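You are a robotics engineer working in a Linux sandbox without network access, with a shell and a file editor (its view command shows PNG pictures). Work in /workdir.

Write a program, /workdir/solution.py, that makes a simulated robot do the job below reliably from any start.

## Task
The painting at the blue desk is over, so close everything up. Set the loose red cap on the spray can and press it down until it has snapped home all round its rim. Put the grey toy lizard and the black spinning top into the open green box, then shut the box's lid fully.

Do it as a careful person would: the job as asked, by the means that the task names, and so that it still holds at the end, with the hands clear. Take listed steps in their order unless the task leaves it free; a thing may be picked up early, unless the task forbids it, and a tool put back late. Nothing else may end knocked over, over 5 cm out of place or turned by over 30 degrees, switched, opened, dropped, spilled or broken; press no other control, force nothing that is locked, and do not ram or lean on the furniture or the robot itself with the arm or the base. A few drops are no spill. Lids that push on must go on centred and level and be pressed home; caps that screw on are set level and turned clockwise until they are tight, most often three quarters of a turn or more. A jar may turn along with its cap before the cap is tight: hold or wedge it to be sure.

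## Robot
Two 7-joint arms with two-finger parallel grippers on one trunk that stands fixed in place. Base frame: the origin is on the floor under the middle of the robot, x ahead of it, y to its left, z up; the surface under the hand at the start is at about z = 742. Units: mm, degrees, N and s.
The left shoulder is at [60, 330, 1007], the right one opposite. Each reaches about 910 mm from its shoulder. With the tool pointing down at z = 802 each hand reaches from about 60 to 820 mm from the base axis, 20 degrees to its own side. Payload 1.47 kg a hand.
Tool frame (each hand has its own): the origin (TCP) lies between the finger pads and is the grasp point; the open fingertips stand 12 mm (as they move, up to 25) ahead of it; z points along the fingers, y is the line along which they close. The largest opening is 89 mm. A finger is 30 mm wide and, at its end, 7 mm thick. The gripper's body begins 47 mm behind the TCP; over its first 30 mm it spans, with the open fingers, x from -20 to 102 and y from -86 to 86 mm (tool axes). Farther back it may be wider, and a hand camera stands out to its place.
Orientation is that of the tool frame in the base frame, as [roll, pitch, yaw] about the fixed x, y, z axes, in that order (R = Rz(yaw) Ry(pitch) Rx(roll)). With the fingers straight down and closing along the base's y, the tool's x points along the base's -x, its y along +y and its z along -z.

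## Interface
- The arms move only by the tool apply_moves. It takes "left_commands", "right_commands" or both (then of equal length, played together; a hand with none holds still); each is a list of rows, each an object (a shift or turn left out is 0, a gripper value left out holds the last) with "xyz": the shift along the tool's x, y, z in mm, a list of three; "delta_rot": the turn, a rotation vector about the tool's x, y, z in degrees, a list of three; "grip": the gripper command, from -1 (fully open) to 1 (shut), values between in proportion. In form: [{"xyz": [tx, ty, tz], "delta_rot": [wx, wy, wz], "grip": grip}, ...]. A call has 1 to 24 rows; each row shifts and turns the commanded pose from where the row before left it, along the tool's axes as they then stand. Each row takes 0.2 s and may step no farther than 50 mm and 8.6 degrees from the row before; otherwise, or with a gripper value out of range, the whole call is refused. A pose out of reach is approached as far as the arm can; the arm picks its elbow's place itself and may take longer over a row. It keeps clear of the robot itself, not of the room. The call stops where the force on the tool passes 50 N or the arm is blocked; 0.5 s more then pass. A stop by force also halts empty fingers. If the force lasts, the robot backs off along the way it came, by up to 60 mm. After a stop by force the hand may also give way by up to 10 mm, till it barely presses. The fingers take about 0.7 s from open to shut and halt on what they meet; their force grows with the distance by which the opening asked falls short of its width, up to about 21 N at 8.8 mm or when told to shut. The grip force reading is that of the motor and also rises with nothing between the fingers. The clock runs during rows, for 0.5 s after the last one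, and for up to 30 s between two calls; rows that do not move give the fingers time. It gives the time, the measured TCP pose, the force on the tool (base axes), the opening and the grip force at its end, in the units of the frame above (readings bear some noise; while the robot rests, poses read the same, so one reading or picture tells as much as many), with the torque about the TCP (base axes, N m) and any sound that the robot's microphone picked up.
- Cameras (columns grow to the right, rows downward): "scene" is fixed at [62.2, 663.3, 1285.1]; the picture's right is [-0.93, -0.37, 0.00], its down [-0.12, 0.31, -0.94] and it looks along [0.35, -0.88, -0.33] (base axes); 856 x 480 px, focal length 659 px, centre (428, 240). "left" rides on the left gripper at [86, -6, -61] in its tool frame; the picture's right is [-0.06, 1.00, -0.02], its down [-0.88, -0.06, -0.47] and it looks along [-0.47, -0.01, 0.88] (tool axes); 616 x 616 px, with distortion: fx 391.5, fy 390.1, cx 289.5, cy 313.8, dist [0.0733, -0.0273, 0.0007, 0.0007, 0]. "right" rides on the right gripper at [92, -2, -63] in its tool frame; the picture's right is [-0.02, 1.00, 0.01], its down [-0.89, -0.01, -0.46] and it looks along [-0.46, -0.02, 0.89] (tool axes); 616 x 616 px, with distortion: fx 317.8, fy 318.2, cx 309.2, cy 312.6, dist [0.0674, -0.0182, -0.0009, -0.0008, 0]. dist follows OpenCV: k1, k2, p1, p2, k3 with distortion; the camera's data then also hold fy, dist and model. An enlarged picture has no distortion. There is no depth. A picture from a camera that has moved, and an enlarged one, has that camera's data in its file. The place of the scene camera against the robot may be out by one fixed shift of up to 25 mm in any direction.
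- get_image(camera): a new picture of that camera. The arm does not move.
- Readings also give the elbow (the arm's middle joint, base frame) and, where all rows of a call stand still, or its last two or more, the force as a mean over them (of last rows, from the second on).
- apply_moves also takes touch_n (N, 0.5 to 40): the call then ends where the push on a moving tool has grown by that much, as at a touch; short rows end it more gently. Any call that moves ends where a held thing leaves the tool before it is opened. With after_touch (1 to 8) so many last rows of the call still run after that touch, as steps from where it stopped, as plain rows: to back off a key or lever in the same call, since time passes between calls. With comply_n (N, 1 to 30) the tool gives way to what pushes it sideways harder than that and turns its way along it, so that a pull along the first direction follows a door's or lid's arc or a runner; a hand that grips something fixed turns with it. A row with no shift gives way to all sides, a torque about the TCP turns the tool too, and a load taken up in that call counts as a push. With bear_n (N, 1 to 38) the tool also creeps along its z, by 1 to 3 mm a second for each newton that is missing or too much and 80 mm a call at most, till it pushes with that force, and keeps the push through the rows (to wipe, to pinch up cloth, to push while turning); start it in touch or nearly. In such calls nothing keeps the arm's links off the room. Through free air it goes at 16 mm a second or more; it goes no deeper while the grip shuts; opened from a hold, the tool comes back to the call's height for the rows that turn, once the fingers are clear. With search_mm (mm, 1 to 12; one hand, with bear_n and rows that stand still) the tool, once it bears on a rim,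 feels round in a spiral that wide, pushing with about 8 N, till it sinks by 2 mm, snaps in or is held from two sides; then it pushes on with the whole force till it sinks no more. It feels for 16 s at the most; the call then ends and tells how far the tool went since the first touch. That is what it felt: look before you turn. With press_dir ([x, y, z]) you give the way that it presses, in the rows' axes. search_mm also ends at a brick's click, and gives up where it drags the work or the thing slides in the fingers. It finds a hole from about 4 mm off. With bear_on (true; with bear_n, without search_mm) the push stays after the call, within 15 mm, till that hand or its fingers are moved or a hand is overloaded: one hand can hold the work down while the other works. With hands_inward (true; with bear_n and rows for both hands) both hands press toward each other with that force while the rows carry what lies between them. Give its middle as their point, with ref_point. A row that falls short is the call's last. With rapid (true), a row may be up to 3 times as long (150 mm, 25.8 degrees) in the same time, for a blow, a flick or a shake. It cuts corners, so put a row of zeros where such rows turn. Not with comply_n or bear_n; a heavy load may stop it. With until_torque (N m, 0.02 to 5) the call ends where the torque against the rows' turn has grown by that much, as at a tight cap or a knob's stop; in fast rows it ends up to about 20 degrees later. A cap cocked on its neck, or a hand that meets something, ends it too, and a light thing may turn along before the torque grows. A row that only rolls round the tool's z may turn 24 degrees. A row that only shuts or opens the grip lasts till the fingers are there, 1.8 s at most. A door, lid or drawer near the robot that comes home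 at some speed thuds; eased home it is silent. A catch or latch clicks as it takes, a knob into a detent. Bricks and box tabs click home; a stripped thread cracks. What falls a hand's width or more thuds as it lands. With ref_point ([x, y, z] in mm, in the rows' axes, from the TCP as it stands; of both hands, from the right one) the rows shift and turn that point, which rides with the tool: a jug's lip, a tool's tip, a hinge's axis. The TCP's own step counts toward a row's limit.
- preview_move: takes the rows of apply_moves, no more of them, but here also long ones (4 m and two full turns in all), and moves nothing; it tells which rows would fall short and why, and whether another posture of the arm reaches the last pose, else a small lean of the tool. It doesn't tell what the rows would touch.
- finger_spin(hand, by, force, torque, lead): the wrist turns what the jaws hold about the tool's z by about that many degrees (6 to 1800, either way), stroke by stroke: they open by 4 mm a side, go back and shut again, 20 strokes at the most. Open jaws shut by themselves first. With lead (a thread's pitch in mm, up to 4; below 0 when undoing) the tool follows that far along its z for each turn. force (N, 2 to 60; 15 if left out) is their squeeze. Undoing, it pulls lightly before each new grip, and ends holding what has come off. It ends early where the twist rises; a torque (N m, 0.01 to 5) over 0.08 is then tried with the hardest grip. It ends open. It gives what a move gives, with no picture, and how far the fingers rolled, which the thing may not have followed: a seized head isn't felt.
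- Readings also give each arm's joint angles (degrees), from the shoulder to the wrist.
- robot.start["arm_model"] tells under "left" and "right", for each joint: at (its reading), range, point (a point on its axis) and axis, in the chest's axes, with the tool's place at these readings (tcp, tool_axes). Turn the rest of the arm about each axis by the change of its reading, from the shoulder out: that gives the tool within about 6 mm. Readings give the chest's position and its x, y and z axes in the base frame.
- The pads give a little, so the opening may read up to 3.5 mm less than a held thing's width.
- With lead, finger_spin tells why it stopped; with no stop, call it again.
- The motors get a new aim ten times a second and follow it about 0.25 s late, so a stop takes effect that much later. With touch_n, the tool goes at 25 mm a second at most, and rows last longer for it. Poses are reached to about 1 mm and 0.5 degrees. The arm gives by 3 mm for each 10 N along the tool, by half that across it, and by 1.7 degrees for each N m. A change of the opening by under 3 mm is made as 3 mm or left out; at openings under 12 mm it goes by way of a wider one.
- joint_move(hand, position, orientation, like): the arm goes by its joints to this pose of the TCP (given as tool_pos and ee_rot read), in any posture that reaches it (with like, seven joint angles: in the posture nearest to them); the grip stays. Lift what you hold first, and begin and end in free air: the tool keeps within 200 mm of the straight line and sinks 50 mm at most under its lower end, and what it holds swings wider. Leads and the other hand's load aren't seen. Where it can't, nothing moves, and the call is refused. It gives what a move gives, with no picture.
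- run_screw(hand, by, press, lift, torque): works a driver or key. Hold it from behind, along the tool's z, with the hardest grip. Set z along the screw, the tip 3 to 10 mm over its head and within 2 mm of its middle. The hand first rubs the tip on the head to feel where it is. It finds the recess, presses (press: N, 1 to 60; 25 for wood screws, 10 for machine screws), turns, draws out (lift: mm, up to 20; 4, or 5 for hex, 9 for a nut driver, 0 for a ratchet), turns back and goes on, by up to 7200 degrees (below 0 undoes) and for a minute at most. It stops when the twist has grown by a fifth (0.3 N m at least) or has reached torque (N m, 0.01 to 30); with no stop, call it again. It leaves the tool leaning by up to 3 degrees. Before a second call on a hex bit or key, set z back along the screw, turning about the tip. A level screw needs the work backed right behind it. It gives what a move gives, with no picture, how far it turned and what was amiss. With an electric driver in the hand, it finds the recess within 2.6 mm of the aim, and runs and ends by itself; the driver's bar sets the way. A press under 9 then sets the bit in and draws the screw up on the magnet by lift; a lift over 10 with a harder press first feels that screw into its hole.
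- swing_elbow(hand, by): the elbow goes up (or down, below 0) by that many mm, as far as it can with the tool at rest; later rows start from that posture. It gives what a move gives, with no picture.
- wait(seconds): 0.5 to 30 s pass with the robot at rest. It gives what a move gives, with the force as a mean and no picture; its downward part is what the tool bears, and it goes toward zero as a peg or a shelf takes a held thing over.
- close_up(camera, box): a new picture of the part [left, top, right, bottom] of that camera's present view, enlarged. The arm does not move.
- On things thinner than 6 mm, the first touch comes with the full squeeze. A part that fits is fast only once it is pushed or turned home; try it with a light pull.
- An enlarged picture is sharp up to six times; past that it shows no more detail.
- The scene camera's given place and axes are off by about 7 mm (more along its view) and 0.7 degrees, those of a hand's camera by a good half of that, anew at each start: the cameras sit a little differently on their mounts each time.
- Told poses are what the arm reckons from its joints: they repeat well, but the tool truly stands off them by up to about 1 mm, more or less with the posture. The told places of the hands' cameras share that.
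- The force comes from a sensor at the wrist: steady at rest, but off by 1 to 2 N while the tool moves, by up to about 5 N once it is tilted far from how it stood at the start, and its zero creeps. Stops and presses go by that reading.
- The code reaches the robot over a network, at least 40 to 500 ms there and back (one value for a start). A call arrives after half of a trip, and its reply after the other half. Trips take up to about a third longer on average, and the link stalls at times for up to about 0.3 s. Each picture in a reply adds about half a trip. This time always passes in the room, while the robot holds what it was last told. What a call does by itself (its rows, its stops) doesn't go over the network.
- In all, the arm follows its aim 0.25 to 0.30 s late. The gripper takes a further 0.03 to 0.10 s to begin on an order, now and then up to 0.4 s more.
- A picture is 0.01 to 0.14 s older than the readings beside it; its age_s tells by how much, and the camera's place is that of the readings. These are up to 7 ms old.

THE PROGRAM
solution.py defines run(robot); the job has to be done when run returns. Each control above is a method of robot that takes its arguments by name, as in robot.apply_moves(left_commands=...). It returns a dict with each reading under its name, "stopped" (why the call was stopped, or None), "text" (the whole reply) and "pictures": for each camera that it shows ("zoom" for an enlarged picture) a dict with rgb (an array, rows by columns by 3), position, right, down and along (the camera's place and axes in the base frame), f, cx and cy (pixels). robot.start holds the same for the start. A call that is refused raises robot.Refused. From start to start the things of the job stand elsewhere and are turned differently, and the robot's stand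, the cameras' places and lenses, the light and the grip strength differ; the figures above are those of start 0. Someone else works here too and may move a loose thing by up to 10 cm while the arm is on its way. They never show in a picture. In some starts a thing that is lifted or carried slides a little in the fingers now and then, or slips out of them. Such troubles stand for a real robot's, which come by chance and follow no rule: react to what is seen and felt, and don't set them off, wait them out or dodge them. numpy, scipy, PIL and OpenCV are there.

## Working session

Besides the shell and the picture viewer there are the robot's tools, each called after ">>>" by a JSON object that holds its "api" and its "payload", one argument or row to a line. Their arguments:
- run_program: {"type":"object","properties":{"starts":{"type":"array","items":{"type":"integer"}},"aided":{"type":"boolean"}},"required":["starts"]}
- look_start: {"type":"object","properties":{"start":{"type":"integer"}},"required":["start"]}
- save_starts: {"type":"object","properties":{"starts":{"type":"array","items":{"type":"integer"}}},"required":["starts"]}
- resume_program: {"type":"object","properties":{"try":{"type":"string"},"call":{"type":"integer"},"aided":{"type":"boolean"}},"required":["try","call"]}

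Start 0 reads:
clock: 0.0
left_tool_pos: [383.1, 80.4, 1100.6]
left_ee_rot: [180.0, 0.0, -179.9]
left_wrist_force: [0.0, 0.0, 0.0]
left_ft_torque: [0.0, 0.0, 0.0]
left_grip_width: 88.7
left_grasp_force: 0.0
left_joint angles: [40.8, -13.2, -2.6, 108.9, -0.6, 84.3, -141.7]
left_elbow: [49.0, 341.8, 1303.9]
right_tool_pos: [276.4, -161.5, 1174.1]
right_ee_rot: [180.0, 0.0, 180.0]
right_wrist_force: [0.0, 0.0, 0.0]
right_ft_torque: [0.0, 0.0, 0.0]
right_grip_width: 88.7
right_grasp_force: 0.0
right_joint angles: [-70.5, -70.9, 31.2, 106.6, 42.0, 133.0, 152.3]
right_elbow: [-1.9, -74.0, 1145.0]
chest position: [-0.0, -0.0, 1007.0]
chest axes: [[1.0, 0.0004, 0.0], [-0.0004, 1.0, 0.0], [0.0, 0.0, 1.0]]
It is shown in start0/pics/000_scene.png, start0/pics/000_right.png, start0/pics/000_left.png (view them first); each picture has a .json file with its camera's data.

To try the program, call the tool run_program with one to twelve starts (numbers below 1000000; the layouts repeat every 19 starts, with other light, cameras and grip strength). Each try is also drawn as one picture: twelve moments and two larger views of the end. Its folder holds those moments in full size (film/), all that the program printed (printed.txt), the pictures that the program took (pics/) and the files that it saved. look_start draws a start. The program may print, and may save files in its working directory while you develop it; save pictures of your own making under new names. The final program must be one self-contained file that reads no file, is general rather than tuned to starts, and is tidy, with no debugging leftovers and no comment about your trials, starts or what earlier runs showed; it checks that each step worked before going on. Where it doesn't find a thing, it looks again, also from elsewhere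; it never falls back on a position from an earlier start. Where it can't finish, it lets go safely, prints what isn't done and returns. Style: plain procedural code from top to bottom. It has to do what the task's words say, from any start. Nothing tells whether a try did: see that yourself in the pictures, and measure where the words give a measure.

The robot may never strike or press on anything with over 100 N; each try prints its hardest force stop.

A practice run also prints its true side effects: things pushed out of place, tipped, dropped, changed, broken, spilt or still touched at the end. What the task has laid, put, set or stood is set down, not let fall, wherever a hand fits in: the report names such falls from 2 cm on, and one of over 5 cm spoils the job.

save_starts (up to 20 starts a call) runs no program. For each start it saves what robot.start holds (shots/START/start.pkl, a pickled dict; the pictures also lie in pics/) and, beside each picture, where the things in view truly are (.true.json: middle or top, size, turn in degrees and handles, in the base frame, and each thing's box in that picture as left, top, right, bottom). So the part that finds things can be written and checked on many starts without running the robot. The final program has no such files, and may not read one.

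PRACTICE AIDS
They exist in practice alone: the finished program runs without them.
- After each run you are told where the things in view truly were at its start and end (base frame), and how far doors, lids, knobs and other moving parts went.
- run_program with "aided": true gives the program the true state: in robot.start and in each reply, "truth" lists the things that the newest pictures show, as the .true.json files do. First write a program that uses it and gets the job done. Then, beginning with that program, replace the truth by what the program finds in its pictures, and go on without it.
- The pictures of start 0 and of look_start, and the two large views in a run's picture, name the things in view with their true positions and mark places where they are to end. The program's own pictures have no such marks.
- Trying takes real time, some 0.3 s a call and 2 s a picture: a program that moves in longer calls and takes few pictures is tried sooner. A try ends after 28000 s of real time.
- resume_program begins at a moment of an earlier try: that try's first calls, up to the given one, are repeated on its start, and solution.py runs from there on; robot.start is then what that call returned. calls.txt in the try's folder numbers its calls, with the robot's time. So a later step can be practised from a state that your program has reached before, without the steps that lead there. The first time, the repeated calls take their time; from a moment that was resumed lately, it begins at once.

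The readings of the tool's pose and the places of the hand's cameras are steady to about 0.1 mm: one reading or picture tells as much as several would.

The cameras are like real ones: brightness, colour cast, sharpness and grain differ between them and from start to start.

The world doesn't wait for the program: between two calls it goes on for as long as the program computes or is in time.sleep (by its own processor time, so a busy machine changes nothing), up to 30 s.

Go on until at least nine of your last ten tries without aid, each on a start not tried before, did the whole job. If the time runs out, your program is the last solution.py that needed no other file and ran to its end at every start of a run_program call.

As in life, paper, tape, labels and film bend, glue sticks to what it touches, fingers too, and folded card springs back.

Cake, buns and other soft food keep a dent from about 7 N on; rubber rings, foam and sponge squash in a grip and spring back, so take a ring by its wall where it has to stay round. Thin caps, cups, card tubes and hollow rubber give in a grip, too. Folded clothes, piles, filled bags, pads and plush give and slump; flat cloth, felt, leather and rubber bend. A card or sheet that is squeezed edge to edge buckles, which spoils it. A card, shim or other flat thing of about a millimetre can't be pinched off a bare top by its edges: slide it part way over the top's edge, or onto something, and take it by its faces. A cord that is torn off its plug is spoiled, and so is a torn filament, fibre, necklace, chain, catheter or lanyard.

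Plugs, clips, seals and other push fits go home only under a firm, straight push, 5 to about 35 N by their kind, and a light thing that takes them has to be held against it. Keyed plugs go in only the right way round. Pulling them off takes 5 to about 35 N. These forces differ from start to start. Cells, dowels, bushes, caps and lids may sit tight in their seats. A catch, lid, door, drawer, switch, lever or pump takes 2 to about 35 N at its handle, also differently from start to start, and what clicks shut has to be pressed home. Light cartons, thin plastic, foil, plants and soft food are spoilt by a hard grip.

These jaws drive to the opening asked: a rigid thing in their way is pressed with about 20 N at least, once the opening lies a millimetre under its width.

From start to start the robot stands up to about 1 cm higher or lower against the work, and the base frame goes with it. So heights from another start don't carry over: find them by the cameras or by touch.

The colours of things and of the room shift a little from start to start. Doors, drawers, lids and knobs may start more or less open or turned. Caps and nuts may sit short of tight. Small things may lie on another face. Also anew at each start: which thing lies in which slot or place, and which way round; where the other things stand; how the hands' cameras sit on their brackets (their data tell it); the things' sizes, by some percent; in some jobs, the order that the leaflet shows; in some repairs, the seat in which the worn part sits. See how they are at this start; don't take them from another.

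```bash
cd /workdir; ls -laR . | head -50; cat start0/pics/*.json; nproc; python3 -c "import cv2, numpy, scipy; print(cv2.__version__, numpy.__version__, scipy.__version__)"; pip list 2>/dev/null
```

```text
.:
total 16
drwxr-xr-x  4 agent agent 4096 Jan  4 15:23 .
drwxr-xr-x 22 root  root  4096 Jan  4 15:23 ..
drwxr-xr-x  2 agent agent 4096 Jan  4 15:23 pics
drwxr-xr-x  3 agent agent 4096 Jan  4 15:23 start0

./pics:
total 8
drwxr-xr-x 2 agent agent 4096 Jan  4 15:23 .
drwxr-xr-x 4 agent agent 4096 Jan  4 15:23 ..

./start0:
total 12
drwxr-xr-x 3 agent agent 4096 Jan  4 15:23 .
drwxr-xr-x 4 agent agent 4096 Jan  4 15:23 ..
drwxr-xr-x 2 agent agent 4096 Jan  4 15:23 pics

./start0/pics:
total 1612
drwxr-xr-x 2 agent agent   4096 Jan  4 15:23 .
drwxr-xr-x 3 agent agent   4096 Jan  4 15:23 ..
-rw-r--r-- 1 agent agent    271 Jan  1  1970 000_left.json
-rw-r--r-- 1 agent agent 495228 Jan  1  1970 000_left.png
-rw-r--r-- 1 agent agent    279 Jan  1  1970 000_right.json
-rw-r--r-- 1 agent agent 515730 Jan  1  1970 000_right.png
-rw-r--r-- 1 agent agent    195 Jan  1  1970 000_scene.json
-rw-r--r-- 1 agent agent 617126 Jan  1  1970 000_scene.png
{"position": [296.4, 74.2, 1160.9], "right": [0.056, 0.9982, 0.0184], "down": [0.8817, -0.0581, 0.4682], "along": [0.4685, -0.01, -0.8834], "f": 391.5, "cx": 289.5, "cy": 313.8, "fy": 390.1, "dist": [0.0733, -0.0273, 0.0007, 0.0007, 0], "model": "radial", "age_s": 0.129}{"position": [183.7, -163.8, 1236.6], "right": [0.0194, 0.9998, -0.0095], "down": [0.8881, -0.0129, 0.4593], "along": [0.4591, -0.0174, -0.8882], "f": 317.8, "cx": 309.2, "cy": 312.6, "fy": 318.2, "dist": [0.0674, -0.0182, -0.0009, -0.0008, 0], "model": "radial", "age_s": 0.117}{"position": [62.2, 663.3, 1285.1], "right": [-0.9296, -0.3685, 0.0], "down": [-0.1234, 0.3113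, -0.9423], "along": [0.3472, -0.876, -0.3348], "f": 659.4, "cx": 428.0, "cy": 240.0, "age_s": 0.106}2
4.12.0 2.3.5 1.16.1
```

View /workdir/start0/pics/000_scene.png

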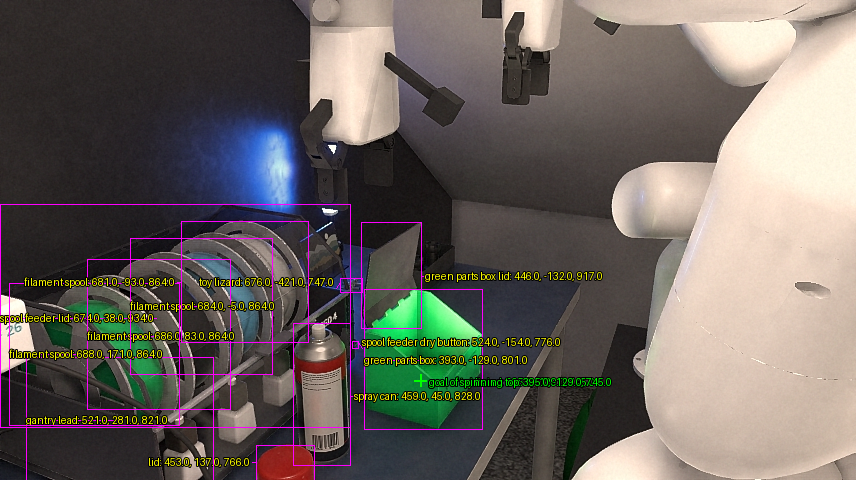

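View /workdir/start0/pics/000_right.png

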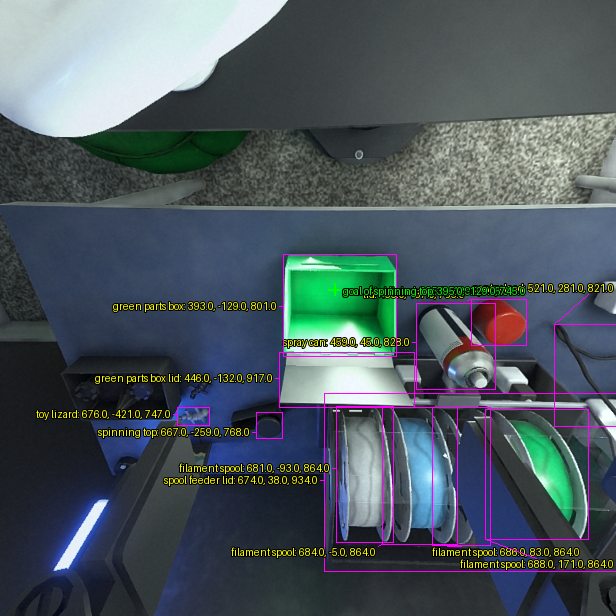

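View /workdir/start0/pics/000_left.png

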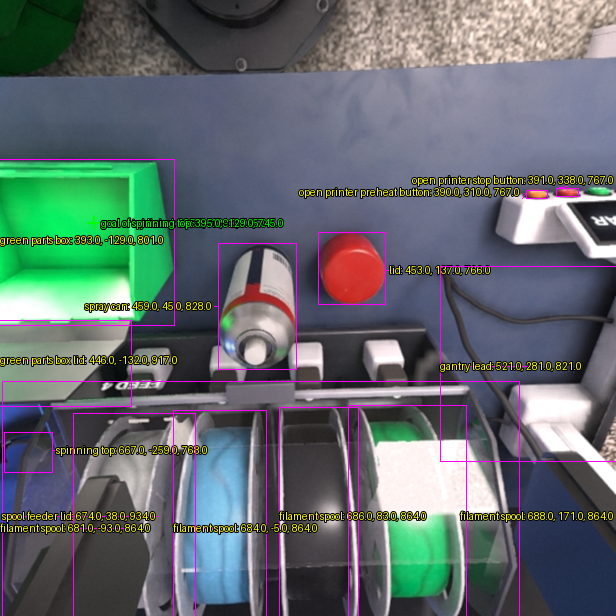

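>>> {"api": "save_starts", "payload": {
  "starts": [0,1,2,3,4,5,6,7,8,9,10,11,12,13,14,15,16,17,18,19]
}}

```text
shots/0: start.pkl, pics/000_scene.true.json, pics/000_right.true.json, pics/000_left.true.json
shots/1: start.pkl, pics/000_scene.true.json, pics/000_right.true.json, pics/000_left.true.json
shots/2: start.pkl, pics/000_scene.true.json, pics/000_right.true.json, pics/000_left.true.json
shots/3: start.pkl, pics/000_scene.true.json, pics/000_right.true.json, pics/000_left.true.json
shots/4: start.pkl, pics/000_scene.true.json, pics/000_right.true.json, pics/000_left.true.json
shots/5: start.pkl, pics/000_scene.true.json, pics/000_right.true.json, pics/000_left.true.json
shots/6: start.pkl, pics/000_scene.true.json, pics/000_right.true.json, pics/000_left.true.json
shots/7: start.pkl, pics/000_scene.true.json, pics/000_right.true.json, pics/000_left.true.json
shots/8: start.pkl, pics/000_scene.true.json, pics/000_right.true.json, pics/000_left.true.json
shots/9: start.pkl, pics/000_scene.true.json, pics/000_right.true.json, pics/000_left.true.json
shots/10: start.pkl, pics/000_scene.true.json, pics/000_right.true.json, pics/000_left.true.json
shots/11: start.pkl, pics/000_scene.true.json, pics/000_right.true.json, pics/000_left.true.json
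shots/12: start.pkl, pics/000_scene.true.json, pics/000_right.true.json, pics/000_left.true.json
shots/13: start.pkl, pics/000_scene.true.json, pics/000_right.true.json, pics/000_left.true.json
shots/14: start.pkl, pics/000_scene.true.json, pics/000_right.true.json, pics/000_left.true.json
shots/15: start.pkl, pics/000_scene.true.json, pics/000_right.true.json, pics/000_left.true.json
shots/16: start.pkl, pics/000_scene.true.json, pics/000_right.true.json, pics/000_left.true.json
shots/17: start.pkl, pics/000_scene.true.json, pics/000_right.true.json, pics/000_left.true.json
shots/18: start.pkl, pics/000_scene.true.json, pics/000_right.true.json, pics/000_left.true.json
shots/19: start.pkl, pics/000_scene.true.json, pics/000_right.true.json, pics/000_left.true.json
```

```bash
cd /workdir; ls shots/0 shots/0/pics; cat shots/0/pics/000_right.true.json; echo; python3 -c "
import pickle
d=pickle.load(open('shots/0/start.pkl','rb'))
for k,v in d.items():
    if k=='pictures':
        for c,p in v.items(): print(c,{a:(b if a!='rgb' else b.shape) for a,b in p.items()})
    else: print(k,repr(v))
"
```

```text
shots/0:
pics
start.pkl

shots/0/pics:
000_left.json
000_left.png
000_left.true.json
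000_right.json
000_right.png
000_right.true.json
000_scene.json
000_scene.png
000_scene.true.json
{"time_s": 0.0, "things": [{"name": "spray can", "centre": [459.0, 45.0, 828.0], "size": [64.0, 64.0, 172.0], "yaw": 94.0, "tilt": 0, "foot_top_z": [741.0, 914.0], "box": [416, 303, 495, 389]}, {"name": "toy lizard", "centre": [676.0, -421.0, 747.0], "size": [68.0, 40.0, 11.0], "yaw": -72.0, "tilt": 0, "foot_top_z": [741.0, 752.0], "box": [177, 407, 209, 425]}, {"name": "green parts box inside", "top": [395.0, -129.0, 745.0], "size": [133.0, 91.0], "yaw": -93.0}, {"name": "spinning top", "centre": [667.0, -259.0, 768.0], "size": [50.0, 50.0, 45.0], "yaw": -53.0, "tilt": 0, "foot_top_z": [745.0, 790.0], "box": [256, 412, 282, 438]}, {"name": "green parts box lid", "centre": [446.0, -132.0, 917.0], "handles": [[439.0, -131.0, 967.0]], "moves": "turns", "axis": [0.05, 1.0, 0.0], "pivot": [445.0, -132.0, 864.0], "now": 112.0, "shut_open": [0.0, 112.0], "box": [279, 352, 414, 407]}, {"name": "spool feeder lid", "centre": [674.0, 38.0, 934.0], "handles": [[519.0, 43.0, 875.0]], "moves": "turns", "axis": [0.03, 1.0, 0.0], "pivot": [813.0, 35.0, 871.0], "now": -0.0, "shut_open": [0.0, 72.0], "box": [324, 393, 625, 571]}, {"name": "lid", "centre": [453.0, 137.0, 766.0], "size": [64.0, 64.0, 50.0], "yaw": -96.0, "tilt": 0, "foot_top_z": [742.0, 791.0], "box": [471, 299, 526, 345]}, {"name": "gantry lead", "centre": [521.0, 281.0, 821.0], "corners": [[612.0, 295.0, 966.0], [535.0, 426.0, 766.0], [461.0, 235.0, 766.0], [470.0, 226.0, 807.0]], "top_z": 966.0, "box": [554, 324, 622, 426]}, {"name": "green parts box", "centre": [393.0, -129.0, 801.0], "size": [158.0, 109.0, 119.0], "yaw": -93.0, "tilt": 0, "foot_top_z": [742.0, 860.0], "box": [283, 254, 396, 356]}, {"name": "filament spool",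 "centre": [686.0, 83.0, 864.0], "size": [200.0, 200.0, 64.0], "yaw": -2.0, "tilt": 90, "foot_top_z": [742.0, 987.0], "box": [432, 407, 490, 545]}, {"name": "filament spool", "centre": [684.0, -5.0, 864.0], "size": [200.0, 200.0, 64.0], "yaw": -2.0, "tilt": 90, "foot_top_z": [728.0, 1001.0], "box": [382, 407, 457, 544]}, {"name": "filament spool", "centre": [688.0, 171.0, 864.0], "size": [200.0, 200.0, 64.0], "yaw": 177.0, "tilt": 90, "foot_top_z": [764.0, 964.0], "box": [485, 409, 588, 539]}, {"name": "open printer preheat button", "centre": [390.0, 310.0, 767.0], "handles": [[387.0, 310.0, 767.0]], "moves": "slides", "axis": [1.0, -0.03, 0.0], "now": -0.0, "shut_open": [0.0, 3.0]}, {"name": "filament spool", "centre": [681.0, -93.0, 864.0], "size": [200.0, 200.0, 64.0], "yaw": -2.0, "tilt": 90, "foot_top_z": [723.0, 1006.0], "box": [336, 406, 393, 542]}, {"name": "open printer stop button", "centre": [391.0, 338.0, 767.0], "handles": [[388.0, 338.0, 767.0]], "moves": "slides", "axis": [1.0, -0.03, 0.0], "now": -0.0, "shut_open": [0.0, 3.0]}, {"name": "spool feeder dry button", "centre": [524.0, -154.0, 776.0], "handles": [[520.0, -154.0, 776.0]], "moves": "slides", "axis": [1.0, -0.03, 0.0], "now": -0.0, "shut_open": [0.0, 3.0]}]}
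stopped None
text 'clock: 0.0\nleft_tool_pos: [383.1, 80.4, 1100.6]\nleft_ee_rot: [180.0, 0.0, -179.9]\nleft_wrist_force: [0.0, 0.0, 0.0]\nleft_ft_torque: [0.0, 0.0, 0.0]\nleft_grip_width: 88.7\nleft_grasp_force: 0.0\nleft_joint angles: [40.8, -13.2, -2.6, 108.9, -0.6, 84.3, -141.7]\nleft_elbow: [49.0, 341.8, 1303.9]\nright_tool_pos: [276.4, -161.5, 1174.1]\nright_ee_rot: [180.0, 0.0, 180.0]\nright_wrist_force: [0.0, 0.0, 0.0]\nright_ft_torque: [0.0, 0.0, 0.0]\nright_grip_width: 88.7\nright_grasp_force: 0.0\nright_joint angles: [-70.5, -70.9, 31.2, 106.6, 42.0, 133.0, 152.3]\nright_elbow: [-1.9, -74.0, 1145.0]\nchest position: [-0.0, -0.0, 1007.0]\nchest axes: [[1.0, 0.0004, 0.0], [-0.0004, 1.0, 0.0], [0.0, 0.0, 1.0]]'
clock 0.0
left_tool_pos [383.1, 80.4, 1100.6]
left_ee_rot [180.0, 0.0, -179.9]
left_wrist_force [0.0, 0.0, 0.0]
left_ft_torque [0.0, 0.0, 0.0]
left_grip_width 88.7
left_grasp_force 0.0
left_joint angles [40.8, -13.2, -2.6, 108.9, -0.6, 84.3, -141.7]
left_elbow [49.0, 341.8, 1303.9]
right_tool_pos [276.4, -161.5, 1174.1]
right_ee_rot [180.0, 0.0, 180.0]
right_wrist_force [0.0, 0.0, 0.0]
right_ft_torque [0.0, 0.0, 0.0]
right_grip_width 88.7
right_grasp_force 0.0
right_joint angles [-70.5, -70.9, 31.2, 106.6, 42.0, 133.0, 152.3]
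right_elbow [-1.9, -74.0, 1145.0]
chest position [-0.0, -0.0, 1007.0]
chest axes [[1.0, 0.0004, 0.0], [-0.0004, 1.0, 0.0], [0.0, 0.0, 1.0]]
scene {'position': array([  62.2,  663.3, 1285.1]), 'right': array([-0.9296, -0.3685,  0.    ]), 'down': array([-0.1234,  0.3113, -0.9423]), 'along': array([ 0.3472, -0.876 , -0.3348]), 'f': 659.4, 'cx': 428.0, 'cy': 240.0, 'age_s': 0.106, 'rgb': (480, 856, 3)}
right {'position': array([ 183.7, -163.8, 1236.6]), 'right': array([ 0.0194,  0.9998, -0.0095]), 'down': array([ 0.8881, -0.0129,  0.4593]), 'along': array([ 0.4591, -0.0174, -0.8882]), 'f': 317.8, 'cx': 309.2, 'cy': 312.6, 'fy': 318.2, 'dist': array([ 0.0674, -0.0182, -0.0009, -0.0008,  0.    ]), 'model': 'radial', 'age_s': 0.117, 'rgb': (616, 616, 3)}
left {'position': array([ 296.4,   74.2, 1160.9]), 'right': array([0.056 , 0.9982, 0.0184]), 'down': array([ 0.8817, -0.0581,  0.4682]), 'along': array([ 0.4685, -0.01  , -0.8834]), 'f': 391.5, 'cx': 289.5, 'cy': 313.8, 'fy': 390.1, 'dist': array([ 0.0733, -0.0273,  0.0007,  0.0007,  0.    ]), 'model': 'radial', 'age_s': 0.129, 'rgb': (616, 616, 3)}
arm_model {'left': {'at': [40.75, -13.22, -2.64, 108.9, -0.58, 84.35, -141.72], 'range': [[-175.0, 175.0], [-116.0, 118.0], [-175.0, 175.0], [-3.0, 181.0], [-175.0, 175.0], [-95.0, 178.0], [-175.0, 175.0]], 'point': [[60.0, 330.0, 0.0], [60.0, 330.0, 0.0], [9.2, 373.8, 285.2], [49.5, 342.3, 297.2], [323.7, 127.2, 340.4], [323.7, 127.2, 340.4], [383.3, 80.1, 243.3]], 'axis': [[0.0, 0.0, -1.0], [0.6528, 0.7575, 0.0], [0.1733, -0.1493, -0.9735], [0.6182, 0.786, -0.0105], [-0.7815, 0.616, 0.0992], [0.619, 0.7854, -0.0005], [0.0008, 0.0, 1.0]], 'slides': [False, False, False, False, False, False, False], 'tcp': [383.2, 80.1, 93.5], 'tool_axes': [[-1.0, -0.0007, 0.0008], [-0.0007, 1.0, 0.0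], [-0.0008, 0.0, -1.0]]}, 'right': {'at': [-70.47, -70.9, 31.21, 106.57, 42.03, 132.98, 152.3], 'range': [[-175.0, 175.0], [-116.0, 118.0], [-175.0, 175.0], [-3.0, 181.0], [-175.0, 175.0], [-95.0, 178.0], [-175.0, 175.0]], 'point': [[60.0, -330.0, 0.0], [60.0, -330.0, 0.0], [-32.6, -69.1, 95.9], [-2.0, -73.8, 138.3], [209.3, -126.3, 413.8], [209.3, -126.3, 413.8], [276.5, -161.6, 316.8]], 'axis': [[0.0, 0.0, 1.0], [0.9424, 0.3344, 0.0], [-0.316, 0.8906, 0.3272], [0.7493, 0.4458, -0.4897], [0.6479, -0.3406, 0.6813], [0.4649, 0.8854, 0.0005], [-0.0002, 0.0007, -1.0]], 'slides': [False, False, False, False, False, False, False], 'tcp': [276.5, -161.5, 167.0], 'tool_axes': [[-1.0, 0.0001, 0.0002], [0.0001, 1.0, 0.0007], [-0.0002, 0.0007, -1.0]]}}
```

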